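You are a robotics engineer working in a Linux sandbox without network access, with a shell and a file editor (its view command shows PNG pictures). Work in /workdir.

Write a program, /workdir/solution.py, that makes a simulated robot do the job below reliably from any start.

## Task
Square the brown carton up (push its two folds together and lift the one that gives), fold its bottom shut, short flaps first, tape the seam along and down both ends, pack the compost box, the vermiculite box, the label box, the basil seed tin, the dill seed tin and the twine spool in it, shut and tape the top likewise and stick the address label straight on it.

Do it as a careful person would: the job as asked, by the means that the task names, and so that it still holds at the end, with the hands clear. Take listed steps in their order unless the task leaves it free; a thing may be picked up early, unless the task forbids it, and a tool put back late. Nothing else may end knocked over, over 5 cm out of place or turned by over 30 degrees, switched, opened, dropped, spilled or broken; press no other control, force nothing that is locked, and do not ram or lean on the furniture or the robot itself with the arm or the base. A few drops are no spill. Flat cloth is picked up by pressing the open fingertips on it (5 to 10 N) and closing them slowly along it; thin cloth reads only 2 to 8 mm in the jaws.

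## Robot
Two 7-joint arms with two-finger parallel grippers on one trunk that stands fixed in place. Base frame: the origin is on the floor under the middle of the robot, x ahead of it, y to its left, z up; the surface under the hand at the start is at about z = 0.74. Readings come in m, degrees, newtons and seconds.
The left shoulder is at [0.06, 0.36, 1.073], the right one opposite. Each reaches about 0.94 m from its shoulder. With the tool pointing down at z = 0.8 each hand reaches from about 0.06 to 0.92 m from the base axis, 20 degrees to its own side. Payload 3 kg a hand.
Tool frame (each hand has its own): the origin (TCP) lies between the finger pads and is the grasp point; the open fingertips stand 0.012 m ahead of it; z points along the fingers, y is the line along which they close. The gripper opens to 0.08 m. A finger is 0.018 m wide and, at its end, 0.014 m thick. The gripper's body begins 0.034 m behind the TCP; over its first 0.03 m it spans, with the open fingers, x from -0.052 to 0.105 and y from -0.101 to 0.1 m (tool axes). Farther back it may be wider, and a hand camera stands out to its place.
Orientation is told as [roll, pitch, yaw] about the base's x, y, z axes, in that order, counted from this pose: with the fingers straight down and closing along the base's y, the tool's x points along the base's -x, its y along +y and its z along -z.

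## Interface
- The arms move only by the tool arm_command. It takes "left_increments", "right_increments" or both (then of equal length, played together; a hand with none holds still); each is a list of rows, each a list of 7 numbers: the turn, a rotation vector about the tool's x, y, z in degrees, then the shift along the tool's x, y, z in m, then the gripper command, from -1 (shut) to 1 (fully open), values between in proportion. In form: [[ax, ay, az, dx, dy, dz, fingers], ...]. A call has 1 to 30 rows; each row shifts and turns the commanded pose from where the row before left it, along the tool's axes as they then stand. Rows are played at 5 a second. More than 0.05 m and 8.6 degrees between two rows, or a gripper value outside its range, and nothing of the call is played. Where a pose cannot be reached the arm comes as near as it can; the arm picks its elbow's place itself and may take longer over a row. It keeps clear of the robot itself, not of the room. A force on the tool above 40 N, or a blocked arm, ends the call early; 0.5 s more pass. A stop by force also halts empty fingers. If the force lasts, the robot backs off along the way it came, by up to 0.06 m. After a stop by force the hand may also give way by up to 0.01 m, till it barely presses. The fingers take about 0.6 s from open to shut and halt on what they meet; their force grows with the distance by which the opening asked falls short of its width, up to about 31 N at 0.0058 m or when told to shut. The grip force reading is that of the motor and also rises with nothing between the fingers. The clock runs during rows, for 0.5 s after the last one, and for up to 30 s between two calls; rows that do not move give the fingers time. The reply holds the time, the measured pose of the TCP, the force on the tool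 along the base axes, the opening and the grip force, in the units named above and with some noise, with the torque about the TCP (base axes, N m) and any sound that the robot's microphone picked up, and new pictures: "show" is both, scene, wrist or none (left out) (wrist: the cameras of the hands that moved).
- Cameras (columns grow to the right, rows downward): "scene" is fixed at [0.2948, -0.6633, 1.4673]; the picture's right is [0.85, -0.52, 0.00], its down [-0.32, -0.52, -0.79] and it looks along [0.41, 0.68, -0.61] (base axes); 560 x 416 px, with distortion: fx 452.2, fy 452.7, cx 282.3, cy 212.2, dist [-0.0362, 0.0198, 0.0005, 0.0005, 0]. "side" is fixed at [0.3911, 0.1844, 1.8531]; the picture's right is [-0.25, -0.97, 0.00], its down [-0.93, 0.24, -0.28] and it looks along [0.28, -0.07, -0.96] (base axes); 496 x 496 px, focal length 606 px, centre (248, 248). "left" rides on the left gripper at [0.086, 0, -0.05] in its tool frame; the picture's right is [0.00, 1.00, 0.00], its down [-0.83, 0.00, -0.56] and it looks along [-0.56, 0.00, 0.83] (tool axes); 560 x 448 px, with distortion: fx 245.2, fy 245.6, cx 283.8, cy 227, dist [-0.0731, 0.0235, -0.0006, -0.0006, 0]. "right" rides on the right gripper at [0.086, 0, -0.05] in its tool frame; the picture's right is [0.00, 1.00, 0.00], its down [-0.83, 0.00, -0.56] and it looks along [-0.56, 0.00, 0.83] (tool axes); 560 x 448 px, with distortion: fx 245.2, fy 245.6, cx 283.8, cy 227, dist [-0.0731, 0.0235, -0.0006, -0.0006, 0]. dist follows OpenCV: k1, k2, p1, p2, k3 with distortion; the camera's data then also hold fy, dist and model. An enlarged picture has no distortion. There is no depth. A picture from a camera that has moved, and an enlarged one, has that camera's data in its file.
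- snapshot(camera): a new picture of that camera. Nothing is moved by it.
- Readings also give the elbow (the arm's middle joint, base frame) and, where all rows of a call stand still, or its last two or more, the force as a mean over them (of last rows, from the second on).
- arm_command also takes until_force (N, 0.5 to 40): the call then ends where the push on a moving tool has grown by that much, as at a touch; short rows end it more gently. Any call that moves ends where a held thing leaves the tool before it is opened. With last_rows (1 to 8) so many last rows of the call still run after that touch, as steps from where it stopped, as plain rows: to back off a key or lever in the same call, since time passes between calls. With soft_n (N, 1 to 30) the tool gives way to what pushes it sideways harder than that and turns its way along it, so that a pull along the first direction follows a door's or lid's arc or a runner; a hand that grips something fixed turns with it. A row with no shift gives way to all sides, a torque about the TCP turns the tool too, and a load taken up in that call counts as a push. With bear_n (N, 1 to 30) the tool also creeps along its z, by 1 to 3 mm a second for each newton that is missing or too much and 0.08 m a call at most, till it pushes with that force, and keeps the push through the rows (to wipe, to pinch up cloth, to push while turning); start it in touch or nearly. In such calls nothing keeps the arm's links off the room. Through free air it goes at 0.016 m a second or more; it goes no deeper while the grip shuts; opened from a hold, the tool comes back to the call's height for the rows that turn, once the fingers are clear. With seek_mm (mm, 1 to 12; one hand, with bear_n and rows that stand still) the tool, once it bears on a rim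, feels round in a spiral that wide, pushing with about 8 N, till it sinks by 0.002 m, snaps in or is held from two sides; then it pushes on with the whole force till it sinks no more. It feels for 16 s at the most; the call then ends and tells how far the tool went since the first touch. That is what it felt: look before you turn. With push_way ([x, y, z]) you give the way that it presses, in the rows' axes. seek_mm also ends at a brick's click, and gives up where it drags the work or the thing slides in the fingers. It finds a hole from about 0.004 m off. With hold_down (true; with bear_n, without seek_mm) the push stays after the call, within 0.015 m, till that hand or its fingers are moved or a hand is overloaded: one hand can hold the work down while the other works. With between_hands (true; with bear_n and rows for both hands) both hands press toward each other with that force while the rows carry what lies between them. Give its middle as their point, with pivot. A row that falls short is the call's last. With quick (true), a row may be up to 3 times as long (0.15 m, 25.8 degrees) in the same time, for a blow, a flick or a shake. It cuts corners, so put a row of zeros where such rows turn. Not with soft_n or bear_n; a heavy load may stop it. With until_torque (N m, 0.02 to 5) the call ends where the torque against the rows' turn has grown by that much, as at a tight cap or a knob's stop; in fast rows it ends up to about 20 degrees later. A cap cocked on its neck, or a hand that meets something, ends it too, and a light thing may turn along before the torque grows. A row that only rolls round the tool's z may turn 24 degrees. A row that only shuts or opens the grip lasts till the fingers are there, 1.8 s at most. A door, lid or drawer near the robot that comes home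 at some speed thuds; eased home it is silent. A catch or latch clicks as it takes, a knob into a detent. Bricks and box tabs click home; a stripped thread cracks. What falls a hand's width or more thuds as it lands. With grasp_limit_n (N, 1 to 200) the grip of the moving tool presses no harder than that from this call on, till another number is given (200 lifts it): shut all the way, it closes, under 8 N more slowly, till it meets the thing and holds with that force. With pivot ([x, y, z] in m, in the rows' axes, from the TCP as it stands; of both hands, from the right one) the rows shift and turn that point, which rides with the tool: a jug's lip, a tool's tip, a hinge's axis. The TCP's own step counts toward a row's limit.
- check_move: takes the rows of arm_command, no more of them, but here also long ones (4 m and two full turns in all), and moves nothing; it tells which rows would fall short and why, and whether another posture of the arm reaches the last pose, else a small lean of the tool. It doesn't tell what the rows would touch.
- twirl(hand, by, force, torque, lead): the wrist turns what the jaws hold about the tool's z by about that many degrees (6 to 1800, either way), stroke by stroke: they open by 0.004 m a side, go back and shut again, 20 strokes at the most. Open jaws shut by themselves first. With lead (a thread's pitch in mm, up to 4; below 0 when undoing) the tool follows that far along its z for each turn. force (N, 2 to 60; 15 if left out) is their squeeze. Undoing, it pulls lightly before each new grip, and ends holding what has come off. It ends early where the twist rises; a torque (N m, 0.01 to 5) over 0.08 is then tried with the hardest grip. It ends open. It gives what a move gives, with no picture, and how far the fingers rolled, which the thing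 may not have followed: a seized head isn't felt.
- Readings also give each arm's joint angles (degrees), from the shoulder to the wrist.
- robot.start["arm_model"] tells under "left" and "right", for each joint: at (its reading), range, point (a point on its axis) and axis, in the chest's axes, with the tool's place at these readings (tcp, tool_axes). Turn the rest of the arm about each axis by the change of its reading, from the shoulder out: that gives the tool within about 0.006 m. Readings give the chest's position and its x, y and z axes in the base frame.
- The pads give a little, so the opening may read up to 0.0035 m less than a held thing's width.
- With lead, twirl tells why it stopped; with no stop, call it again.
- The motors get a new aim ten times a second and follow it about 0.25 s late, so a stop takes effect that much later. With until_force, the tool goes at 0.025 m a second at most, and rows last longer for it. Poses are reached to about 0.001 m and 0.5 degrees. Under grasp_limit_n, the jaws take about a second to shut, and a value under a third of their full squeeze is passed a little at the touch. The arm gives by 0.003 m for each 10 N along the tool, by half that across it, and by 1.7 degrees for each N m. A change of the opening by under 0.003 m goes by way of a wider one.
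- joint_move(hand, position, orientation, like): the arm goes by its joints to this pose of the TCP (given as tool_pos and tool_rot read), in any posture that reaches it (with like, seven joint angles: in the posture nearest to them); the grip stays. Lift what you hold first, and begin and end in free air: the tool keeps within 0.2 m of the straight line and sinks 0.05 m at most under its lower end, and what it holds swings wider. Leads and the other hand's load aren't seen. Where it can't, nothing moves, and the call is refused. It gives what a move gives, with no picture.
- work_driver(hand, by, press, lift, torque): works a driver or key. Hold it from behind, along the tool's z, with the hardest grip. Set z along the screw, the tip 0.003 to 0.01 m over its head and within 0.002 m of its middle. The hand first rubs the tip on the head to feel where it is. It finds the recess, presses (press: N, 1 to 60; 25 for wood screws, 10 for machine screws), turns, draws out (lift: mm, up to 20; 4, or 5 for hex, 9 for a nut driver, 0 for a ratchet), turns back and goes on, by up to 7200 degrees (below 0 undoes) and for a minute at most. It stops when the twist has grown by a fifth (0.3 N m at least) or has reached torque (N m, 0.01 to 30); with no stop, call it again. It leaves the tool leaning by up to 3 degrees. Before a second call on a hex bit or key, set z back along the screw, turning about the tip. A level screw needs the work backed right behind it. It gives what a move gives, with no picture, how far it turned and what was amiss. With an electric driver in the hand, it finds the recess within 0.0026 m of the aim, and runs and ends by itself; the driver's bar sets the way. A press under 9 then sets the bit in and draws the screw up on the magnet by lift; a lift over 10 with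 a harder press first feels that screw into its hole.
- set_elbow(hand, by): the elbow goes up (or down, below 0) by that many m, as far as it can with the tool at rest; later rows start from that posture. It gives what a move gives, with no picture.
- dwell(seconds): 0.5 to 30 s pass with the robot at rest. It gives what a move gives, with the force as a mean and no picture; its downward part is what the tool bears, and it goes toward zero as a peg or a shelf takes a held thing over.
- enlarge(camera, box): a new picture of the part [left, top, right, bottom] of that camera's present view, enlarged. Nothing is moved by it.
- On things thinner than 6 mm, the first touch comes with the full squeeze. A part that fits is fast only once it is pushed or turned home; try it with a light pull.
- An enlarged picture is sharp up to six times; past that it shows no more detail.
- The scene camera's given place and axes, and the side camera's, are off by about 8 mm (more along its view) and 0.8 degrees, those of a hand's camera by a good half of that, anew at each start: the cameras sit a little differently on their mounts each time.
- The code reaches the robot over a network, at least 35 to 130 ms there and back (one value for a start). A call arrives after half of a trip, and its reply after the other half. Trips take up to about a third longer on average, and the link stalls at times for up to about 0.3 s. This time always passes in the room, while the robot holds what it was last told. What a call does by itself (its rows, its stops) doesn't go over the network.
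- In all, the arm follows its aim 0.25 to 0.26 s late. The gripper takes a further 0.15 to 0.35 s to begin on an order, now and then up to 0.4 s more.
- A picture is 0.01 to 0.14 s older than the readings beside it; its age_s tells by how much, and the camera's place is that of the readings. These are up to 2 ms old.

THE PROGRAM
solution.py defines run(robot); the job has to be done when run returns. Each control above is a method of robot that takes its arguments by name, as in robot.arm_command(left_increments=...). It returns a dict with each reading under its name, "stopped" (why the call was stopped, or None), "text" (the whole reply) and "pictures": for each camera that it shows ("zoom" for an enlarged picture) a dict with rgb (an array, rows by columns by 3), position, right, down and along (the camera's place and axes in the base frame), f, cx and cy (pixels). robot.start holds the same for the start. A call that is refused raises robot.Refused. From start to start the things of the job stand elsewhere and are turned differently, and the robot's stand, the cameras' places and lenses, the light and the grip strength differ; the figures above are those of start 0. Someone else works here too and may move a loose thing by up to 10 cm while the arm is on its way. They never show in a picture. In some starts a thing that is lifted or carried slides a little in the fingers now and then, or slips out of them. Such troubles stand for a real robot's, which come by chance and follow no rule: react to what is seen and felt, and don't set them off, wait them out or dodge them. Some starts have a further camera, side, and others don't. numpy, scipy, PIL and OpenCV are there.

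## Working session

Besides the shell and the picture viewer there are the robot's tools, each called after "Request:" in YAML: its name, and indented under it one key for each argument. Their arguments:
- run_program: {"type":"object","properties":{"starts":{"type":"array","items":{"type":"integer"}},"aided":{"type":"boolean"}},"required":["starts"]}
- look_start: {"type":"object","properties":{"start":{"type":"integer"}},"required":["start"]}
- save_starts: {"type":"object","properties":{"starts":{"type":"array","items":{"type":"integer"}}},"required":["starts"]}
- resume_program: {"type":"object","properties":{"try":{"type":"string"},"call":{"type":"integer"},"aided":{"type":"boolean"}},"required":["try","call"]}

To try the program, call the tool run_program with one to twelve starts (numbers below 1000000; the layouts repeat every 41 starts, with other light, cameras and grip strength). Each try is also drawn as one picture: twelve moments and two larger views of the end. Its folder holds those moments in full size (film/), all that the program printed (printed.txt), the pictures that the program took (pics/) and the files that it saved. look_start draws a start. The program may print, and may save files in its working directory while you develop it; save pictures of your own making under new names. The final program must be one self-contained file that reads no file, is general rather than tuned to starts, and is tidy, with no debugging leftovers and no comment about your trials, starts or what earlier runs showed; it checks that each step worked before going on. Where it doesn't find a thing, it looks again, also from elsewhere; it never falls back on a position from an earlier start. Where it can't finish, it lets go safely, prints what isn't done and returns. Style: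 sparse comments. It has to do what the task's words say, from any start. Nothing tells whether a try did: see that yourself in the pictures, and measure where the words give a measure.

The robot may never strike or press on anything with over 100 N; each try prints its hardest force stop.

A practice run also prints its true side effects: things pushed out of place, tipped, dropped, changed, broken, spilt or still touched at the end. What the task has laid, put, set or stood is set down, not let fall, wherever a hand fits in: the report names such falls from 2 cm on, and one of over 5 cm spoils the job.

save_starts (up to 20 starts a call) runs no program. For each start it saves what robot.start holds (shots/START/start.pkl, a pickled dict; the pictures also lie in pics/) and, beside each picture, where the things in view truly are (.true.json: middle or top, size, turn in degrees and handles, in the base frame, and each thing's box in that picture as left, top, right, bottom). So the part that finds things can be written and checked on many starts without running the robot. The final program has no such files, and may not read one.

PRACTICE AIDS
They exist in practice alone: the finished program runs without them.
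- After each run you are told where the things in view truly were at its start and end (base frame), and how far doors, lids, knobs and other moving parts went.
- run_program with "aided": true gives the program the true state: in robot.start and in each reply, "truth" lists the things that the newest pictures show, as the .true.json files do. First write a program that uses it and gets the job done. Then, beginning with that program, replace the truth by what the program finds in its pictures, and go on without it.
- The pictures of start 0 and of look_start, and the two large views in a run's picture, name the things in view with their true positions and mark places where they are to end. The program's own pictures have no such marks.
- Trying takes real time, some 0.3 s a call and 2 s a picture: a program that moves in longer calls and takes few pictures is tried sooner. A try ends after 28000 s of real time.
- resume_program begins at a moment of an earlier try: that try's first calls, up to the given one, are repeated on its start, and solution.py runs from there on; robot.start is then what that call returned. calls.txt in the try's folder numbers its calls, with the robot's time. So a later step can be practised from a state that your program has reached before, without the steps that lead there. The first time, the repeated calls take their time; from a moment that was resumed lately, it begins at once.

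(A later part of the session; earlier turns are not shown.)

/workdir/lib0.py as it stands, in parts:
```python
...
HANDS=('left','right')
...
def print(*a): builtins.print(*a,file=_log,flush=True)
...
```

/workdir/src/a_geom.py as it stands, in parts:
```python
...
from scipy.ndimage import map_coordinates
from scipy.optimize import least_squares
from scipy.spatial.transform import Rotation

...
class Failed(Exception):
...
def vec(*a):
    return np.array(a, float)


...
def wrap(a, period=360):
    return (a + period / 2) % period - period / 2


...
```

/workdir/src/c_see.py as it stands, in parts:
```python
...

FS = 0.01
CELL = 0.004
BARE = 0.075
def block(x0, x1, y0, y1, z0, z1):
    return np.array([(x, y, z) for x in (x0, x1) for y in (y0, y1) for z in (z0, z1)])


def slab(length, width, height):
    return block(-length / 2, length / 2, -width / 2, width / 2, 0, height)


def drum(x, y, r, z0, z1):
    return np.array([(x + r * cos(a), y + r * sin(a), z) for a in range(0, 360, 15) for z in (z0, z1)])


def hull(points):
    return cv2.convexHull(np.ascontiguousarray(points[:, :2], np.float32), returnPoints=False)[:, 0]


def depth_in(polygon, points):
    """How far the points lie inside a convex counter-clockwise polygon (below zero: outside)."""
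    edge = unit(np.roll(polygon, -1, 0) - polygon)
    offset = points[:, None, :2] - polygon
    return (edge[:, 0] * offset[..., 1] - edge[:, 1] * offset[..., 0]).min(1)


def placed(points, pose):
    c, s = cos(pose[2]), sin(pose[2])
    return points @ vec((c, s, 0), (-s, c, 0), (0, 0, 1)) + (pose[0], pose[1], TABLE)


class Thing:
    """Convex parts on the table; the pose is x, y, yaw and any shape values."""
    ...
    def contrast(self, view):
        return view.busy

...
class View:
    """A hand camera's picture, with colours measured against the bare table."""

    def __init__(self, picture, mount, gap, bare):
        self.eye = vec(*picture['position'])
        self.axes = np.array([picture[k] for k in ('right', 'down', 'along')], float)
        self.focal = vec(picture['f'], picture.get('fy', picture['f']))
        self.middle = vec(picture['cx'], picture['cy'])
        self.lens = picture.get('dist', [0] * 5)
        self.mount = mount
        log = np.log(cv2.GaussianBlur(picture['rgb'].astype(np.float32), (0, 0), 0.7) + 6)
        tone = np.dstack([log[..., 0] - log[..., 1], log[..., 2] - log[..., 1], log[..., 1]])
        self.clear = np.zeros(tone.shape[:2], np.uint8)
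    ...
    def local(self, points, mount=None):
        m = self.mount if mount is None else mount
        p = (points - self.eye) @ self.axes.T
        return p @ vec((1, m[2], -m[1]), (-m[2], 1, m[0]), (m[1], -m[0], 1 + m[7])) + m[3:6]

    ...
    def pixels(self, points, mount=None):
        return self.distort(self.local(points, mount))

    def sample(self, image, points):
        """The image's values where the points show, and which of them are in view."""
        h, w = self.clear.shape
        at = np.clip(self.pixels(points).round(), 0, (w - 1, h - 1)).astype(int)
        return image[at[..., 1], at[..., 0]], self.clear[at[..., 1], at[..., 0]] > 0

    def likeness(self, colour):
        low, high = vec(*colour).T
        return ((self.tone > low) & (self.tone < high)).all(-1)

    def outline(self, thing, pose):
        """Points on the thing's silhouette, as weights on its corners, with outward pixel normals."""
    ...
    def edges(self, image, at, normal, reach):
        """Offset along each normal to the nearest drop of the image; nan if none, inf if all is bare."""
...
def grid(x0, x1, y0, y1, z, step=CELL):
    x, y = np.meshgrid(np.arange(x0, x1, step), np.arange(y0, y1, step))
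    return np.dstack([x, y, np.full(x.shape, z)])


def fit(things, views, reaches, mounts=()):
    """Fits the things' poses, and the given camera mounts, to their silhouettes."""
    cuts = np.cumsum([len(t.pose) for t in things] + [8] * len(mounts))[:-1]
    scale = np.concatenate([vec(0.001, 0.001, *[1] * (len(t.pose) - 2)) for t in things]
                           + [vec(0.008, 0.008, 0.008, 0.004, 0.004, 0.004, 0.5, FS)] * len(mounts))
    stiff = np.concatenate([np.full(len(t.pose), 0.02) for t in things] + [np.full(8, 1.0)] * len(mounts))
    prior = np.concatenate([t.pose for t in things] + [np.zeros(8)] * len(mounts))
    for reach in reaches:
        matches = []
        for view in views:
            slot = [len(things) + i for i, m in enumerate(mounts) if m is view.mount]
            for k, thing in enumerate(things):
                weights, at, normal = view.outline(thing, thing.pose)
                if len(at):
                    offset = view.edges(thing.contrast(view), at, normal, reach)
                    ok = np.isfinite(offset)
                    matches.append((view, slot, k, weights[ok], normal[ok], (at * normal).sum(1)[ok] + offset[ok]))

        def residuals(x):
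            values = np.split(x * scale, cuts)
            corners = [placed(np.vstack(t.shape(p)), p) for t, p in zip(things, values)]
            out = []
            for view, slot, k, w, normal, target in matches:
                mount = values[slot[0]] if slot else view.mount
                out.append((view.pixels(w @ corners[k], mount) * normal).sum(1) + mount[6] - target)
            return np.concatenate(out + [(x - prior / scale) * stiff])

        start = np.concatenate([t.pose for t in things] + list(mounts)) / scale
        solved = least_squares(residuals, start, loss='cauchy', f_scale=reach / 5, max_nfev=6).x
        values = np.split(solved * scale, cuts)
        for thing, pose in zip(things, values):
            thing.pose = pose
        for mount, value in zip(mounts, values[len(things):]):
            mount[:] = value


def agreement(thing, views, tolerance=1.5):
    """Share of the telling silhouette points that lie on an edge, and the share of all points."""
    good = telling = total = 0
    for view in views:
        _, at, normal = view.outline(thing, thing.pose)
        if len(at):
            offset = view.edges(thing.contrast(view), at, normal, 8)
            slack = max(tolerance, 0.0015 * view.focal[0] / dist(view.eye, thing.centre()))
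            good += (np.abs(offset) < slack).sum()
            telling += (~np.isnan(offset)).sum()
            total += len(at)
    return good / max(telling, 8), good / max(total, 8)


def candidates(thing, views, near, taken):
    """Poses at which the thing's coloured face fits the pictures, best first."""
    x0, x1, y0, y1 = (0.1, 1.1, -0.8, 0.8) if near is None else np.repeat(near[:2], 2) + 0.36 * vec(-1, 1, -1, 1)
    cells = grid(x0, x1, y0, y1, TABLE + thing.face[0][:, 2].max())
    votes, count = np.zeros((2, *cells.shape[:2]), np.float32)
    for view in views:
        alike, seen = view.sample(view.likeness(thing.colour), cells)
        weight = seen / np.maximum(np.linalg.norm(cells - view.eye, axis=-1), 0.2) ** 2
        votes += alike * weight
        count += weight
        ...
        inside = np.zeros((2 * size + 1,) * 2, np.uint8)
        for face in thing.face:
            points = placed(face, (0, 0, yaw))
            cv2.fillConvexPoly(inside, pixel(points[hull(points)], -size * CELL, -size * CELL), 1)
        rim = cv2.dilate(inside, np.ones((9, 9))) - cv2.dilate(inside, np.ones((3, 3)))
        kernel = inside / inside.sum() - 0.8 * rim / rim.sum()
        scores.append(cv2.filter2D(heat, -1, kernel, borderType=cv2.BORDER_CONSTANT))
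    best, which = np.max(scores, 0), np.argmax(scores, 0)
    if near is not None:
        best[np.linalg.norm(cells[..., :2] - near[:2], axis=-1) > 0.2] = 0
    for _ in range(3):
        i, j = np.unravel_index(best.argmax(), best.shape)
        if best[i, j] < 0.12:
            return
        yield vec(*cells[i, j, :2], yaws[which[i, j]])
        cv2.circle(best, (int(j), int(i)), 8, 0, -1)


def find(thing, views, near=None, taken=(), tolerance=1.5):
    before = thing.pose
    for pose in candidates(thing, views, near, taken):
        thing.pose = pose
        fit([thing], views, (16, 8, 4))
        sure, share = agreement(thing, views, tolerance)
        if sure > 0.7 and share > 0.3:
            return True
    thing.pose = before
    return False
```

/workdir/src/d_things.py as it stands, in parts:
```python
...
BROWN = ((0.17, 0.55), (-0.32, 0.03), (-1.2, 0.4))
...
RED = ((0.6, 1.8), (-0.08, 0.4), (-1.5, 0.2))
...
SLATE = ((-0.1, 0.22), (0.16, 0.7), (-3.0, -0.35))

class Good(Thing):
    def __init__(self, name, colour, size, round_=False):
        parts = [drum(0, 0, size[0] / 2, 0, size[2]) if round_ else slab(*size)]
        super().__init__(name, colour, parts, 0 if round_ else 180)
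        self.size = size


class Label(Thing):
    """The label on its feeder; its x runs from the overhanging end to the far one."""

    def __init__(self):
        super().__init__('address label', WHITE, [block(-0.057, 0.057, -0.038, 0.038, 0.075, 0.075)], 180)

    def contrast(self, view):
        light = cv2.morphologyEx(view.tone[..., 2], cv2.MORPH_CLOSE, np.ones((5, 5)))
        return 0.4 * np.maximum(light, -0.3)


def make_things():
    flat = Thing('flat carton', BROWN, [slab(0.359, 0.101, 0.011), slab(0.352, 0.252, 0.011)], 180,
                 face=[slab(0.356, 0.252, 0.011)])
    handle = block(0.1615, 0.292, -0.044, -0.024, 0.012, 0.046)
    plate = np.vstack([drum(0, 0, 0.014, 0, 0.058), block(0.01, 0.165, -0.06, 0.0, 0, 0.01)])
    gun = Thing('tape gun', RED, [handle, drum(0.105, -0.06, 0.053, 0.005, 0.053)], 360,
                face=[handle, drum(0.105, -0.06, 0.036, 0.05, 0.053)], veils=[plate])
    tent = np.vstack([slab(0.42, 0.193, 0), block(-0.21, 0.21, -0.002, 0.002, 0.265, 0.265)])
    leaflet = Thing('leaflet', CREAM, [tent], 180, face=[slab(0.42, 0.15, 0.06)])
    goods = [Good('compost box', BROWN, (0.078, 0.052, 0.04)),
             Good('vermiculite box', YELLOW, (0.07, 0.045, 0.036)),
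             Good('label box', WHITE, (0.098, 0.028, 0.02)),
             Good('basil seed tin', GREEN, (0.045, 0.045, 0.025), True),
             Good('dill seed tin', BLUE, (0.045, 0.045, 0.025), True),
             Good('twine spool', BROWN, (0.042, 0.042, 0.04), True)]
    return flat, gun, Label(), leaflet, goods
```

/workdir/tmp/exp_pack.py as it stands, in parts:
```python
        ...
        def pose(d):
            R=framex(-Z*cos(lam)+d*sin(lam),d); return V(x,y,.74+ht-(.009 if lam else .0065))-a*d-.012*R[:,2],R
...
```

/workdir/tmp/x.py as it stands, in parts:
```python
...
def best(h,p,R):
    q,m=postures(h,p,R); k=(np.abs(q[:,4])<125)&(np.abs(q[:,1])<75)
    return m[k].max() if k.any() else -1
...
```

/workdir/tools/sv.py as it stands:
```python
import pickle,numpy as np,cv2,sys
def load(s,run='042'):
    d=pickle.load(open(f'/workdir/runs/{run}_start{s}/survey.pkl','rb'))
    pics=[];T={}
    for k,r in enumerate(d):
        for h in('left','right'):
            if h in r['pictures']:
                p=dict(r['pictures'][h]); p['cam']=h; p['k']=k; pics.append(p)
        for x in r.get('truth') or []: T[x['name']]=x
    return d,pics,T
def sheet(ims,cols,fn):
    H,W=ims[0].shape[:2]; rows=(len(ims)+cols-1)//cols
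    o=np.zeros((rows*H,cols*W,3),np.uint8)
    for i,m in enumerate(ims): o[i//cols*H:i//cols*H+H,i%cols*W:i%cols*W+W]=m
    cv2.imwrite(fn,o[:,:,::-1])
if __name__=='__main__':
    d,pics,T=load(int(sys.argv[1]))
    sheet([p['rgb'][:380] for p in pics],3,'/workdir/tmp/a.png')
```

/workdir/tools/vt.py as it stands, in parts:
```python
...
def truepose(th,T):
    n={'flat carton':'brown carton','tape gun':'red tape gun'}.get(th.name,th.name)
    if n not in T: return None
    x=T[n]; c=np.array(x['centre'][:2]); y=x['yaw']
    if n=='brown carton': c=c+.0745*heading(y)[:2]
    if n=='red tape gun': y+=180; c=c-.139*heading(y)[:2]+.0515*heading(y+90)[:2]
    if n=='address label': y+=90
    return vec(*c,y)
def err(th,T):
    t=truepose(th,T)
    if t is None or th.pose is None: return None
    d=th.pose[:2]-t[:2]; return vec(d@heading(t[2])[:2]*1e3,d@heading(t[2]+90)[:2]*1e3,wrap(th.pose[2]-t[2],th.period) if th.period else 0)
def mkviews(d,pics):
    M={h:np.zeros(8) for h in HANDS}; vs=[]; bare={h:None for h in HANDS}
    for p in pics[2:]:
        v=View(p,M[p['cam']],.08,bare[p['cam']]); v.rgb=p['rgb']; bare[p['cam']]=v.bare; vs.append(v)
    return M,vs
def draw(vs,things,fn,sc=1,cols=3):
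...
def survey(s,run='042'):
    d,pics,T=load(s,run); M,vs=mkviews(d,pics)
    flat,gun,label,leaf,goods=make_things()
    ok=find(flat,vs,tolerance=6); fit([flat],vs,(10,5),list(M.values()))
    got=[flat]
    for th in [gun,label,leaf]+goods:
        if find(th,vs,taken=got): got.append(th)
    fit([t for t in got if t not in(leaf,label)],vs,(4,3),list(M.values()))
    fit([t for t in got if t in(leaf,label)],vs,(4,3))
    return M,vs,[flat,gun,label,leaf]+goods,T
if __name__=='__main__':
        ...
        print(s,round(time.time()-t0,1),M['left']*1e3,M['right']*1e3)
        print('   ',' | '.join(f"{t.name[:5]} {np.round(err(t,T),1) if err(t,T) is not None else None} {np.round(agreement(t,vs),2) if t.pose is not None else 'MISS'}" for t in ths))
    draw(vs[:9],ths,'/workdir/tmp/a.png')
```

```bash
cd /workdir && cat > tmp/dim2.py <<'E'
import sys; sys.path.insert(0,'/workdir/tools')
from vt import *
class F(Thing):
    def shape(s,p):
        def pr(a,b,y): return np.array([(x,k*y,z) for x,z in((a,0),(a,.007),(-.03,.0128),(b,.0128),(b,.0053),(.03,0)) for k in(1,-1)])
        return [pr(-.1810,.1810,.0505),pr(-.1775,.1773,.1263)]
for s in (2,4,6,7,9,11,12):
    d,pics,T=load(s); M,vs=mkviews(d,pics)
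    flat,gun,label,leaf,goods=make_things()
    f=F('flat carton',BROWN,[0],360,face=[0])
    for h in HANDS:
        ths=[f]+(goods if h=='left' else [])
        for t in ths: t.pose=truepose(t,T)
        w=[v for v in vs if v.mount is M[h]]
        fit(ths,w,(10,5,3,3),[M[h]])
        print(s,h,M[h]*[1e3,1e3,1e3,1e3,1e3,1e3,1,1e3],*[np.round((t.pose-truepose(t,T))[:2]*1e3,1) for t in ths],err(f,T)[2].round(2))
print(d[1]['text'][:1500])
E
python3 tmp/dim2.py
```

```text
2 left [-2.85  2.09 -0.93 -1.45  5.02 -0.7  -0.09  5.41] [ 1.1 -0.6] [ 1.2 -0.7] [ 1.6 -0.7] [ 2.4 -0.8] [ 2.  -1.8] [ 2.  -1.8] [ 0.9 -1. ] 0.0
2 right [-0.42 -7.23  1.78 -2.02  1.14  3.63 -0.39  2.88] [-0.4 -0.9] 0.03
4 left [ 0.87  1.96 -6.33  1.3   1.03 -6.66 -0.09  9.89] [-1.5  0.2] [ 0.  -3.4] [-1.2 -2. ] [-1.2 -3.5] [-1.5 -1.9] [-0.5 -1.8] [-2.  -2.3] -0.73
4 right [ 1.06 -5.15 -1.21  5.48  1.54 -3.81 -0.4  16.65] [-1.1 -0.2] -0.23
6 left [ 0.84  3.87  1.91 -4.72 -3.08 -0.26  0.11 -8.51] [2.2 1.7] [2.2 2.3] [2.  1.2] [2.  1.3] [1.8 2.3] [2.3 2.1] [2.3 1. ] 0.05
6 right [ 1.89  2.62  5.22  4.8  -0.43  2.99  0.44  4.71] [ 0.5 -0.1] 0.12
7 left [ 0.96  5.68  2.69 -4.4  -2.57  4.13  0.21 -0.66] [-0.6  0.8] [-0.4  1.1] [-1. -0.] [-0.1  1. ] [0.5 1.4] [-0.1  0.2] [-0.3  0.3] 0.27
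7 right [-3.11 -9.33  4.08 -0.97 -4.71 -5.15  1.1  17.07] [0.1 1. ] 0.69
9 left [ -2.59 -12.49  -2.07  -2.59   1.77  -3.85   0.04   5.43] [-0.1 -0.4] [ 1.1 -0.2] [ 0.7 -0.7] [ 0.3 -1. ] [ 1.3 -0.6] [ 0.8 -0.3] [ 0.4 -0.2] 0.4
9 right [ -8.82  -1.51  -3.42  -7.93  -6.33 -14.65  -0.44  27.05] [-0.7 -0.4] 0.11
11 left [ 1.54  5.09  0.91 -0.3  -0.1   3.89  0.15 -4.23] [-3.3 -0.8] [-1.6  0.1] [-2.  -1.2] [-2.5 -1.8] [-0.9 -1. ] [-0.5 -1. ] [-1.4 -0.3] -0.82
11 right [ 2.63 -6.49  7.93  1.47  1.85 -0.9   0.27  0.61] [-0.7 -2.1] -0.55
12 left [ 4.9   3.53  2.57  0.51  1.63  0.5  -0.07  2.8 ] [-0.6  0.6] [-0.9  1.4] [-0.4  0.7] [-0.4  1. ] [-0.   0.4] [-0.1  0.4] [-0.5  0.9] 0.38
12 right [ 6.35 -1.77 -1.67 -0.52  0.08  2.84  0.06 18.01] [-1.1 -2.1] 0.59
t: 3.4
left_tool_pos: [0.4418, 0.2499, 1.1148]
left_tool_rot: [0.0, 2.9, 0.1]
left_contact_force: [0.1, -0.2, -1.0]
left_ft_torque: [0.01, 0.0, -0.04]
left_finger_gap: 0.08
left_gripper_force: 0.0
left_joint angles: [8.1, -26.7, 6.8, 138.4, 3.9, 71.1, 12.7]
left_elbow: [-0.008, 0.3581, 1.3911]
right_tool_pos: [0.4429, -0.2491, 1.1158]
right_tool_rot: [0.2, 3.0, -0.1]
right_contact_force: [0.0, -0.5, -1.0]
right_ft_torque: [0.01, 0.0, 0.03]
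right_finger_gap: 0.0802
right_gripper_force: 0.1
right_joint angles: [11.0, -26.4, 4.2, 138.1, 3.0, 71.0, 13.7]
right_elbow: [-0.0077, -0.3671, 1.3941]
left joints allow a turn about the tool's z of: [280.0, -160.0]
right joints allow a turn about the tool's z of: [160.0, -280.0]
chest position: [-0.0002, 0.0, 1.0732]
chest axes: [[1.0, -0.0001, 0.0], [0.0001, 1.0, 0.0], [0.0, 0.0, 1.0]]
```

```bash
cd /workdir && python3 - <<'E'
s=open('src/c_see.py').read()
s=s.replace("FS = 0.01\n","")
s=s.replace("""        p = (points - self.eye) @ self.axes.T
        return p @ vec((1, m[2], -m[1]), (-m[2], 1, m[0]), (m[1], -m[0], 1 + m[7])) + m[3:6]""","""        p = (points + m[6:] - self.eye) @ self.axes.T
        return p @ vec((1, m[2], -m[1]), (-m[2], 1, m[0]), (m[1], -m[0], 1)) + m[3:6]""")
s=s.replace("[8] * len(mounts)","[9] * len(mounts)").replace("vec(0.008, 0.008, 0.008, 0.004, 0.004, 0.004, 0.5, FS)","np.repeat((0.006, 0.004, 0.0015), 3)").replace("np.full(8, 1.0)","np.full(9, 1.0)").replace("[np.zeros(8)]","[np.zeros(9)]")
s=s.replace("""            out = []
            for view, slot, k, w, normal, target in matches:
                mount = values[slot[0]] if slot else view.mount
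                out.append((view.pixels(w @ corners[k], mount) * normal).sum(1) + mount[6] - target)
""","""            out = [(view.pixels(w @ corners[k], values[slot[0]] if slot else None) * normal).sum(1) - target
                   for view, slot, k, w, normal, target in matches]
""")
s=s.replace('''    """A hand camera's picture, with colours measured against the bare table."""''','''    """A hand camera's picture, with colours measured against the bare table.

    The mount holds the camera's own turn and shift errors and the shift of its arm's readings.
    """''')
s=s.replace("def candidates(thing, views, near, taken):","def candidates(thing, views, table, near, taken):").replace("def find(thing, views, near=None,","def find(thing, views, table, near=None,").replace("candidates(thing, views, near, taken):\n        thing","candidates(thing, views, table, near, taken):\n        thing")
s=s.replace("    if near is not None:\n        best[","    best[depth_in(table, cells.reshape(-1, 3)).reshape(best.shape) < -0.02] = 0\n    if near is not None:\n        best[")
s+='''

def bare_cells(views):
    """Points of the table that the pictures show bare."""
    cells = grid(0.1, 1.15, -0.85, 0.85, TABLE, 0.008)
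    votes = 0
    for view in views:
        bare, seen = view.sample((view.busy < 0.06) & (np.abs(view.tone[..., 2] + 0.2) < 0.5), cells)
        votes = votes + (bare & seen)
    bare = cv2.morphologyEx((votes > 0).astype(np.uint8), cv2.MORPH_OPEN, np.ones((3, 3)))
    _, labels, stats, _ = cv2.connectedComponentsWithStats(bare)
    if len(stats) < 2:
        raise Failed('the table is not in sight')
    return cells[labels == 1 + stats[1:, cv2.CC_STAT_AREA].argmax()]
'''
open('src/c_see.py','w').write(s)
s=open('src/d_things.py').read()
i=s.index("    flat = Thing("); j=s.index("    tent = ")
s=s[:i]+'''    handle = block(0.1615, 0.292, -0.0452, -0.0228, 0.0155, 0.0425)
    gun = Thing('tape gun', RED, [handle, drum(0.1036, -0.06, 0.055, 0.005, 0.053), drum(0, 0, 0.0117, 0.004, 0.054)],
                360, face=[handle, drum(0.1036, -0.06, 0.036, 0.05, 0.053)],
                veils=[block(0.012, 0.168, -0.06, 0, 0, 0.01),
                       np.vstack([drum(0.012, -0.02, 0.01, 0.004, 0.054), drum(0.07, -0.08, 0.01, 0.004, 0.054)])])
'''+s[j:]
s=s.replace("return flat, gun","return Flat(), gun")
s=s.replace('''class Label(Thing):''','''class Flat(Thing):
    """The flat carton; its x runs from the fold that stays down to the fold that gives."""

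    def __init__(self):
        profile = ((-1, 0), (-1, 0.007), (-0.17, 0.0128), (1, 0.0128), (1, 0.0053), (0.17, 0))
        parts = [np.array([(x * length, k * width, z) for x, z in profile for k in (1, -1)])
                 for length, width in ((0.181, 0.0505), (0.1775, 0.1263))]
        super().__init__('flat carton', BROWN, parts, 180, face=[slab(0.356, 0.252, 0.012)])

    def telling(self, view):
        """Darkness where the slits between the upper layer's flaps should be."""
        points = np.array([[(x, k * y, 0.011) for x in np.arange(-0.038, -0.022, 0.001)]
                           for y in np.arange(0.062, 0.12, 0.008) for k in (1, -1)])
        light, seen = view.sample(view.tone[..., 2], placed(points, self.pose))
        return (np.median(light, 1) - light.min(1))[seen.all(1)]


class Label(Thing):''')
s=s.replace('''[block(-0.057, 0.057, -0.038, 0.038, 0.075, 0.075)], 180)
''','''[block(-0.057, 0.057, -0.038, 0.038, 0.075, 0.075)], 180)

    def footprint(self, pose=None):
        points = placed(block(-0.057, 0.088, -0.06, 0.06, 0, 0), self.pose)[:, :2]
        return points[hull(points)]

    def telling(self, view):
        """The feeder's dark top beyond the label's far end."""
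        dark, seen = view.sample(view.likeness(SLATE), placed(grid(0.066, 0.082, -0.05, 0.05, 0.074), self.pose))
        return dark[seen]
''')
s=s.replace("class Good(Thing):",'''def settle_direction(thing, views):
    """Turns a thing that looks alike from both ends so that its telling mark fits."""
    marks = []
    for _ in range(2):
        seen = np.concatenate([thing.telling(view) for view in views])
        marks.append(seen.sum() / (len(seen) + 5))
        thing.pose[2] += 180
    thing.pose[2] = wrap(thing.pose[2] + 180 * (marks[1] > marks[0]))
    fit([thing], views, (4, 3))
    return marks


class Good(Thing):''')
open('src/d_things.py','w').write(s)
s=open('tools/vt.py').read().replace("np.zeros(8)","np.zeros(9)")
i=s.index("    ok=find(flat"); j=s.index("    return M,vs,[flat")
s=s[:i]+'''    B=bare_cells(vs); table=B[hull(B),:2]
    ok=find(flat,vs,table,tolerance=6); fit([flat],vs,(10,5),list(M.values())); mk=settle_direction(flat,vs)
    got=[flat]
    for th in [gun,label,leaf]+goods:
        if find(th,vs,table,taken=got):
            got.append(th)
            if th is label: mk+=settle_direction(label,vs)
    fit([t for t in got if t not in(leaf,)],vs,(4,3),list(M.values()))
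    print('marks',np.round(mk,2),table.min(0),table.max(0))
'''+s[j:]
s=s.replace("wrap(th.pose[2]-t[2],th.period)","wrap(th.pose[2]-t[2],360 if th.name in('flat carton','address label') else th.period)").replace(" {np.round(agreement(t,vs),2) if t.pose is not None else 'MISS'}"," {np.round(agreement(t,vs)[0],2) if t.pose is not None else 'MISS'}")
s=s.replace("    draw(vs[:9]","    ths[3].pose=truepose(ths[3],T); draw(vs[:9]")
open('tools/vt.py','w').write(s)
E
python3 tools/vt.py 2 4 5 7 8 9 10 11 12 3 1 6
```

```text
marks [0.64 0.01 0.84 0.09] [ 0.23 -0.67] [1.08 0.57]
2 8.8 [-3.09  2.42 -1.97 -1.5   4.37  2.55  0.08 -0.52  0.85] [-0.64 -5.97 -3.06 -2.14  0.98  4.58 -0.08  0.51  0.73]
    flat  [-0.6  0.1 -0.1] 0.97 | tape  [-2.3 -1.1  0.4] 0.95 | addre [ 0.2 -0.8  0.2] 0.98 | leafl None MISS | compo [ 0.3 -1.1 -0.2] 1.0 | vermi [-1.4 -1.1 -0.1] 1.0 | label [2.9 0.1 0.6] 0.99 | basil [ 1.  -2.3  0. ] 0.96 | dill  [ 0.2 -2.1  0. ] 1.0 | twine [0.6 0.8 0. ] 1.0
marks [0.01 0.57 0.07 0.63] [ 0.23 -0.64] [1.07 0.57]
4 7.9 [ 3.14 -3.16 -0.58  3.27  0.58  2.14  0.36 -1.58  2.74] [ 5.6  -4.81 -5.43  5.71  3.5   4.72 -0.32  1.11  0.58]
    flat  [ 0.4 -0.1 -0.4] 0.97 | tape  [-2.4 -2.6  0.7] 0.95 | addre [ 0.4  0.5 -0.1] 0.98 | leafl None MISS | compo [0.3 0.4 0.8] 1.0 | vermi None MISS | label [-221.6  293.5    2.8] 0.88 | basil None MISS | dill  None MISS | twine None MISS
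marks [0.01 0.48 0.03 0.45] [ 0.23 -0.6 ] [1.08 0.64]
5 7.3 [ 0.7   1.48  3.66  1.1  -3.15 -5.4  -0.07  0.13  1.99] [-6.19  0.01  4.62  5.78  0.79 -0.79 -0.21  0.33 -0.58]
    flat  [ 1.5  1.1 -0.1] 0.98 | tape  [-1.3 -2.5  0.3] 0.91 | addre [-0.6 -0.3  0.1] 0.99 | leafl None 0.84 | compo [-1.6 -0.9 -0.1] 1.0 | vermi [-0.   1.7  0.2] 0.93 | label [ 0.2 -1.   0.6] 1.0 | basil [-0.1 -0.7  0. ] 0.93 | dill  [1.1 0.6 0. ] 0.99 | twine [0.5 1.2 0. ] 1.0
marks [0.01 0.42] [ 0.18 -0.65] [1.02 0.58]
7 5.9 [ 0.77  3.15  8.65 -3.62 -2.97  4.2   0.69  3.11  1.41] [-4.08 -9.07  4.93 -1.57 -3.74 -4.74 -0.73 -0.26 -1.07]
    flat  [1.7 0.1 0.7] 0.97 | tape  [-0.2 -1.6  0.1] 0.96 | addre None MISS | leafl None MISS | compo [-2.   2.  -0.3] 1.0 | vermi [-3.  -1.2  1. ] 0.97 | label [-0.5 -3.5  0.4] 1.0 | basil [ 1.5 -0.9  0. ] 0.9 | dill  [-2.9  0.5  0. ] 0.99 | twine [2.6 2.3 0. ] 1.0
marks [0.01 0.61 0.12 0.5 ] [ 0.18 -0.64] [1.02 0.57]
8 9.9 [   3.59    1.99    1.79   -2.19   -3.69   -0.22    1.21 -443.79    0.17] [  12.82    1.1    -6.75   -1.22    0.83    1.19    2.02 -443.15   -0.52]
    flat  [-437.9  -62.8    0.1] 0.98 | tape  [438.6 -56.3   0.9] 0.97 | addre [-196.6  398.9    0.7] 0.97 | leafl None MISS | compo None MISS | vermi None MISS | label None MISS | basil None MISS | dill  None MISS | twine None MISS
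marks [0.55 0.01 0.84 0.12] [ 0.16 -0.62] [1.04 0.63]
9 6.8 [ -1.06 -14.06  -1.25  -1.93   2.12  -0.84   0.18  20.6    0.48] [ 1.27 -6.08 -0.31 -6.15 -0.89 -3.37 -1.78 21.69 -1.66]
    flat  [-6.5 20.1  0.4] 0.93 | tape  [-21.8  -1.3   0.3] 0.94 | addre [ -7.3 -17.6   0.4] 0.98 | leafl None MISS | compo [  9.5 -18.6   0.1] 1.0 | vermi [-11.7 -17.9  -0.1] 0.96 | label [21.   2.5 -0.3] 0.96 | basil [-19.7  -5.9   0. ] 0.9 | dill  [-17.6  11.1   0. ] 0.98 | twine [ 0.7 20.7  0. ] 0.99
marks [0.01 0.52 0.77 0.  ] [ 0.18 -0.79] [1.02 0.43]
10 8.3 [ 5.1  -4.61  6.27  2.08 -4.55 -0.74  0.44 -0.3   1.61] [ 5.43  2.64 12.74 -1.5   1.88 -4.86 -1.9   2.69 -1.65]
    flat  [-1.8  2.8  0.4] 0.97 | tape  [-2.9 -6.4  0.5] 0.97 | addre [ 3.7 -1.   0.2] 0.98 | leafl None MISS | compo None MISS | vermi None MISS | label [-235.4   92.3    8.8] 0.84 | basil None MISS | dill  None MISS | twine [-0.6  0.4  0. ] 1.0
marks [0.01 0.48 0.12 0.  ] [ 0.18 -0.69] [1.02 0.52]
11 8.0 [ 0.26  3.    5.79  0.38 -1.36  3.11  0.03  1.97  1.98] [ 1.57 -5.72  8.96  0.94  1.95 -2.79  0.99  0.04 -1.12]
    flat  [ 1.3 -2.9 -0.5] 0.98 | tape  [-3.2 -0.5  0.7] 0.96 | addre [-2.4 -0.4 -0.6] 0.93 | leafl None MISS | compo [ 2.  -1.8  0.2] 1.0 | vermi [ 2.  -2.3 -0.4] 1.0 | label [-2.2  0.9  0.4] 1.0 | basil None MISS | dill  [-1.1  1.5  0. ] 1.0 | twine [-2.5  0.   0. ] 1.0
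marks [0.01 0.59 0.36 0.  ] [ 0.28 -0.73] [1.12 0.46]
12 6.8 [  5.35   3.4    2.58   0.57   1.6    2.23 -30.62   1.37  -0.  ] [  6.33  -1.96  -6.59   0.25   0.14   9.72 -30.29  -0.57  -0.19]
    flat  [-28.7   9.    0.3] 0.97 | tape  [ -5.2 -31.2   0.1] 0.97 | addre [ 25.6 -14.9  -0.3] 0.99 | leafl None MISS | compo [ -0.2 -29.9   0.2] 0.99 | vermi [10.6 28.3  0.1] 1.0 | label [ 21.5 -21.8  -0. ] 1.0 | basil None MISS | dill  None MISS | twine None MISS
marks [0.01 0.51 0.71 0.35] [ 0.17 -0.62] [1.03 0.63]
3 6.0 [-2.55 -6.61  7.75  2.45  5.33  4.    0.12  0.22  2.65] [-4.05 -0.78 -0.47  2.72  1.58 -2.16 -0.14 -0.23 -0.97]
    flat  [ 0.4 -0.7 -0.2] 0.99 | tape  [-1.2 -2.7  0.3] 0.95 | addre [0.3 1.7 0.6] 0.98 | leafl None MISS | compo [1.4 1.  0.1] 1.0 | vermi [-0.9 -0.   0.2] 0.97 | label [-0.4  0.5  0.1] 0.98 | basil [ 0.6 -0.4  0. ] 0.86 | dill  [-0.1 -0.5  0. ] 0.97 | twine [-0.8 -1.7  0. ] 0.99
marks [0.47 0.01 0.   0.08] [ 0.22 -0.48] [1.08 0.76]
1 6.3 [  7.24  -5.99  -2.39   2.35   2.69 -12.03   0.34  -0.56  -0.28] [-3.27 -1.13 -4.48  3.64 -1.71 -2.64 -0.35  0.58  1.62]
    flat  [ 1.  -0.2 -0.2] 0.96 | tape  [-0.6 -1.7  0.2] 0.99 | addre [-0.5  0.8 -0. ] 0.95 | leafl None MISS | compo [-0.4 -0.2  0.6] 1.0 | vermi [-0.3 -0.6  0.4] 1.0 | label [-0.4  0.9 -0.2] 0.99 | basil [-0.9 -0.7  0. ] 0.9 | dill  [-0.3  1.9  0. ] 0.95 | twine [-1.1  0.1  0. ] 0.99
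marks [0.01 0.51 0.04 0.5 ] [ 0.18 -0.59] [1.02 0.62]
6 7.2 [-1.13  2.12  2.36 -3.83 -3.72 -4.71  1.09  8.74 -0.11] [-0.43  3.51  5.21  3.77 -0.83  2.1  -0.62  5.29 -0.86]
    flat  [ 7.  -0.1  0.1] 0.97 | tape  [-5.1 -1.4 -0.2] 0.93 | addre [ 1.4 -4.8  0. ] 0.98 | leafl None MISS | compo [-4.7 -5.  -0.1] 1.0 | vermi [-1.   7.6  0.3] 0.96 | label [ 7.   1.3 -0.5] 0.98 | basil [-6.9  1.4  0. ] 0.92 | dill  [1.7 6.8 0. ] 1.0 | twine [5.8 5.3 0. ] 1.0
```

View /workdir/tmp/a.png

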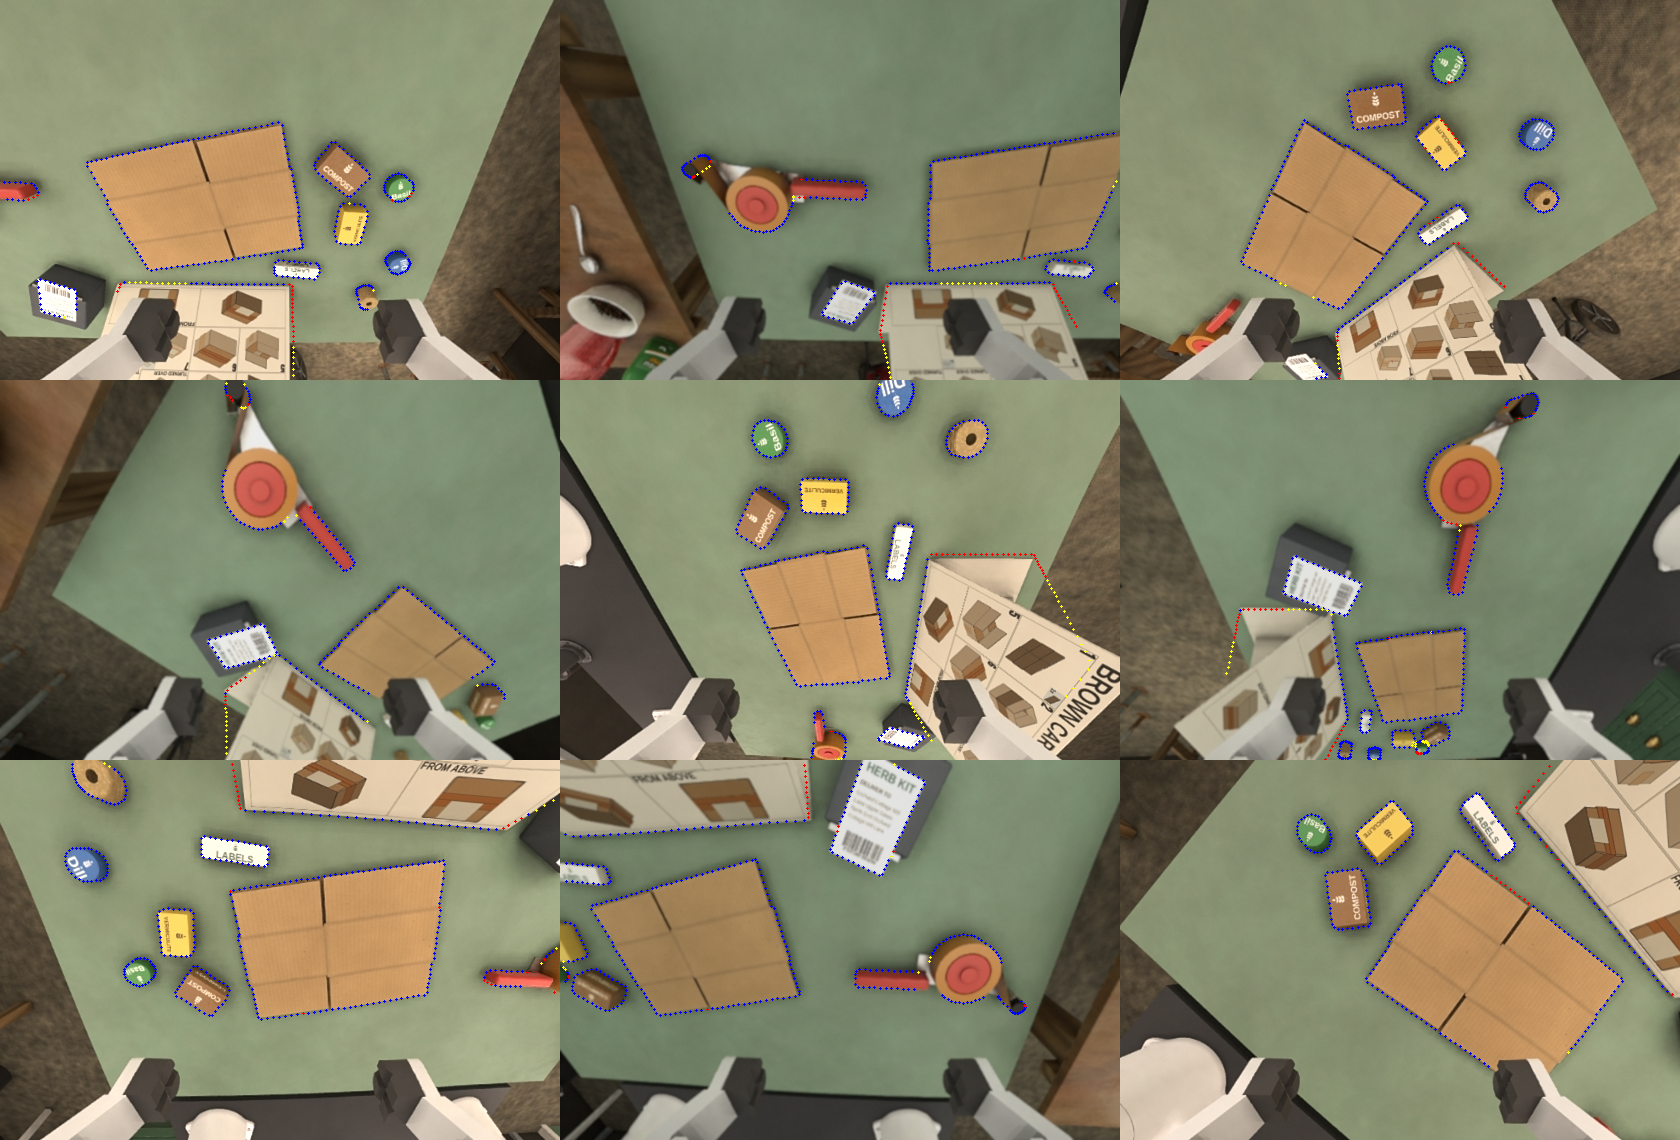

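```bash
cd /workdir && python3 - <<'E'
s=open('src/c_see.py').read()
i=s.index("def fit("); j=s.index("def agreement(")
s=s[:i]+'''def fit(things, views, reaches, mounts=()):
    """Fits the things' poses, and the given camera mounts, to their silhouettes."""
    cuts = np.cumsum([len(t.pose) for t in things] + [9] * len(mounts))[:-1]
    spread = np.concatenate([vec(0.03, 0.03, *[20] * (len(t.pose) - 2)) for t in things]
                            + [np.repeat((0.006, 0.004, 0.001), 3)] * len(mounts))
    prior = np.concatenate([t.pose for t in things] + [np.zeros(9)] * len(mounts))
    x = np.concatenate([t.pose for t in things] + list(mounts))
    index = np.split(np.arange(len(x)), cuts)
    for reach in reaches:
        rows, misses = [np.zeros((0, len(x)))], [[]]
        for view in views:
            own = [index[len(things) + i] for i, m in enumerate(mounts) if m is view.mount]
            for k, thing in enumerate(things):
                weights, at, normal = view.outline(thing, thing.pose)
                offset = view.edges(thing.contrast(view), at, normal, reach) if len(at) else np.zeros(0)
                ok = np.isfinite(offset)
                slope = np.zeros((ok.sum(), len(x)))
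                for i in np.concatenate([index[k]] + own) if ok.any() else ():
                    y = x.copy()
                    y[i] += spread[i] / 100
                    corners = placed(np.vstack(thing.shape(y[index[k]])), y[index[k]])
                    moved = view.pixels(weights[ok] @ corners, y[own[0]] if own else None)
                    slope[:, i] = ((moved - at[ok]) * normal[ok]).sum(1) * 100
                rows.append(slope)
                misses.append(offset[ok])
        slope, miss = np.vstack(rows), np.concatenate(misses)
        step = np.zeros(len(x))
        for width in (reach, reach / 2, reach / 4, reach / 5):
            weighted = slope.T / (1 + ((miss - slope @ step) / width) ** 2)
            step = np.linalg.solve(weighted @ slope + np.eye(len(x)), weighted @ miss + (prior - x) / spread)
        x = x + step * spread
        for thing, i in zip(things, index):
            thing.pose = x[i]
        for mount, i in zip(mounts, index[len(things):]):
            mount[:] = x[i]


'''+s[j:]
open('src/c_see.py','w').write(s)
s=open('src/a_geom.py').read().replace("from scipy.optimize import least_squares\n",""); open('src/a_geom.py','w').write(s)
E
cat > tmp/dim3.py <<'E'
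import sys; sys.path.insert(0,'/workdir/tools')
from vt import *
class L(Thing):
    def shape(s,p):
        e=p[3:]*1e-3
        top=vec(.04+e[0],.265); fr=vec(-.0965,0)
        mid=fr+(top-fr)*(.7+e[2]*3)
        return [np.array([(k*(.21+e[3]),*q) for k in(1,-1) for q in(fr,top,top+(.001,0))]),np.array([(k*(.21+e[4]),*q) for k in(1,-1) for q in(mid,(.085+e[1],0),(.084+e[1],0))])]
for s in (3,7,10,1,6):
    M,vs,ths,T=survey(s)
    l=L('leaflet',CREAM,[0],360,face=[0]); l.pose=np.r_[truepose(l,T),0,0,0,0,0]
    for k in range(3): fit([l],vs,(12,8,4))
    print(s,err(l,T),l.pose[3:],agreement(l,vs))
draw(vs[:9],[l],'tmp/a.png')
E
python3 tmp/dim3.py; python3 tools/vt.py 4 7 8 10 11 12 | cut -c1-330;  python3 tmp/dim3.py >/dev/null
```

```text
marks [0.01 0.51 0.69 0.34] [ 0.17 -0.62] [1.03 0.63]
3 [1.22 1.37 0.24] [  8.74  13.05 -87.23   2.98   2.41] (np.float64(0.8634020618556701), np.float64(0.6146788990825688))
marks [0.01 0.41 0.53 0.04] [ 0.18 -0.65] [1.02 0.58]
7 [ 1.09 -1.2  -0.28] [  10.5    13.26 -114.19    1.85    6.48] (np.float64(0.7902813299232737), np.float64(0.44142857142857145))
marks [0.01 0.52 0.81 0.  ] [ 0.18 -0.79] [1.02 0.43]
10 [-1.22  2.2   0.01] [  18.01   13.69 -130.33    5.03    2.3 ] (np.float64(0.8756906077348067), np.float64(0.60727969348659))
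marks [0.47 0.01 0.   0.08] [ 0.22 -0.48] [1.08 0.76]
1 [-0.27 -0.2   0.13] [  13.57   13.5  -227.79    1.45    0.18] (np.float64(0.9713375796178344), np.float64(0.8165997322623829))
marks [0.01 0.51 0.04 0.5 ] [ 0.18 -0.59] [1.02 0.62]
6 [ 1.96  1.1  -0.11] [   7.56   12.59 -170.43    2.72    0.04] (np.float64(0.8337236533957846), np.float64(0.5686900958466453))
marks [0.01 0.57 0.08 0.63] [ 0.23 -0.64] [1.07 0.57]
4 4.9 [ 2.78 -1.71 -1.97  2.66  1.16  0.24  0.01 -1.22  1.06] [ 5.36 -3.67 -6.61  5.27  3.45  4.66 -0.01  1.22  0.53]
    flat  [ 0.3 -0.1 -0.5] 0.98 | tape  [-2.4 -1.8  0.6] 0.96 | addre [ 0.3 -0.1 -0.1] 0.98 | leafl None MISS | compo [-0.1 -0.6  0.6] 1.0 | vermi None MISS | label [-222.9  293.8    3.3] 0.78 | basil None MISS | dill  None MISS | twine None MISS
marks [0.01 0.41 0.53 0.04] [ 0.18 -0.65] [1.02 0.58]
7 5.3 [ 0.65  4.06  6.51 -3.9  -2.79  3.59  0.15  1.64  0.68] [-2.86 -7.77  2.89 -1.95 -3.2  -4.45 -0.16 -1.63 -0.69]
    flat  [0.4 0.  0.5] 0.98 | tape  [ 1.3 -0.4 -0.1] 0.96 | addre [ 0.   2.4 -0.2] 0.99 | leafl None MISS | compo [-0.7  0.8 -0.4] 1.0 | vermi [-2.2 -0.5  0.8] 0.97 | label [-0.3 -1.6  0.3] 1.0 | basil [ 0.1 -0.6  0. ] 0.9 | dill  [-1.3  0.3  0. ] 0.99 | twine [1.4 1.1 0. ] 1.0
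marks [0.01 0.61 0.1  0.53] [ 0.18 -0.64] [1.02 0.57]
8 4.7 [ 5.75  1.79  1.61 -1.93 -2.69  0.45 -0.42 -0.21  1.25] [11.83  1.46 -6.88 -1.37  0.35  1.24  0.42  0.22 -0.33]
    flat  [0.9 0.4 0.1] 0.98 | tape  [-1.6 -3.8  0.9] 0.98 | addre [-0.8  1.   0.7] 0.97 | leafl None MISS | compo [-0.2  0.6 -0.1] 1.0 | vermi [0.1 0.6 0. ] 1.0 | label [0.5 0.7 0.8] 0.98 | basil [ 0.6 -0.5  0. ] 0.88 | dill  [-0.4 -0.1  0. ] 1.0 | twine [-0.2 -0.1  0. ] 1.0
marks [0.01 0.52 0.81 0.  ] [ 0.18 -0.79] [1.02 0.43]
10 4.9 [ 4.99 -3.12  3.43  1.56 -4.14 -1.87  0.47 -1.28  0.55] [ 5.33  3.82 10.37 -1.84  1.41 -3.79 -0.48  1.29 -0.59]
    flat  [-0.9  1.   0.2] 0.98 | tape  [-1.6 -3.9  0.4] 0.98 | addre [ 2.2  0.4 -0. ] 0.98 | leafl None MISS | compo None MISS | vermi None MISS | label [-234.9   92.4    8.5] 0.84 | basil None MISS | dill  None MISS | twine [ 0.5 -0.2  0. ] 1.0
marks [0.01 0.49 0.12 0.  ] [ 0.18 -0.69] [1.02 0.52]
11 4.5 [-0.06  3.57  4.82  0.15 -1.24  2.49 -0.65  0.91  1.16] [ 1.59 -5.22  7.9   0.77  1.76 -2.35  0.66 -0.91 -0.67]
    flat  [ 0.6 -1.9 -0.5] 0.98 | tape  [-2.3 -0.4  0.6] 0.96 | addre [-2.   0.1 -0.6] 0.93 | leafl None MISS | compo [ 0.9 -1.   0.2] 1.0 | vermi [ 1.2 -1.5 -0.4] 1.0 | label [-1.3  0.7  0.3] 1.0 | basil None MISS | dill  [-0.6  0.5  0. ] 1.0 | twine [-1.3  0.2  0. ] 1.0
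marks [0.01 0.57 0.37 0.  ] [ 0.28 -0.73] [1.12 0.46]
12 5.2 [ 5.7   2.97  2.96  0.71  1.8   2.46 -0.03  1.05  0.26] [ 5.97 -0.94 -5.79 -0.31  0.08  9.68  0.02 -1.04 -0.46]
    flat  [0.6 0.7 0.4] 0.98 | tape  [-1.8 -1.4  0.2] 0.97 | addre [-0.4  0.  -0.3] 0.99 | leafl None 0.78 | compo [0.2 0.7 0.3] 1.0 | vermi [ 0.2 -0.3 -0. ] 1.0 | label [0.3 0.3 0. ] 1.0 | basil [ 0.1 -0.5  0. ] 0.95 | dill  [0.3 0.6 0. ] 0.99 | twine [0.2 0.1 0. ] 1.0
```

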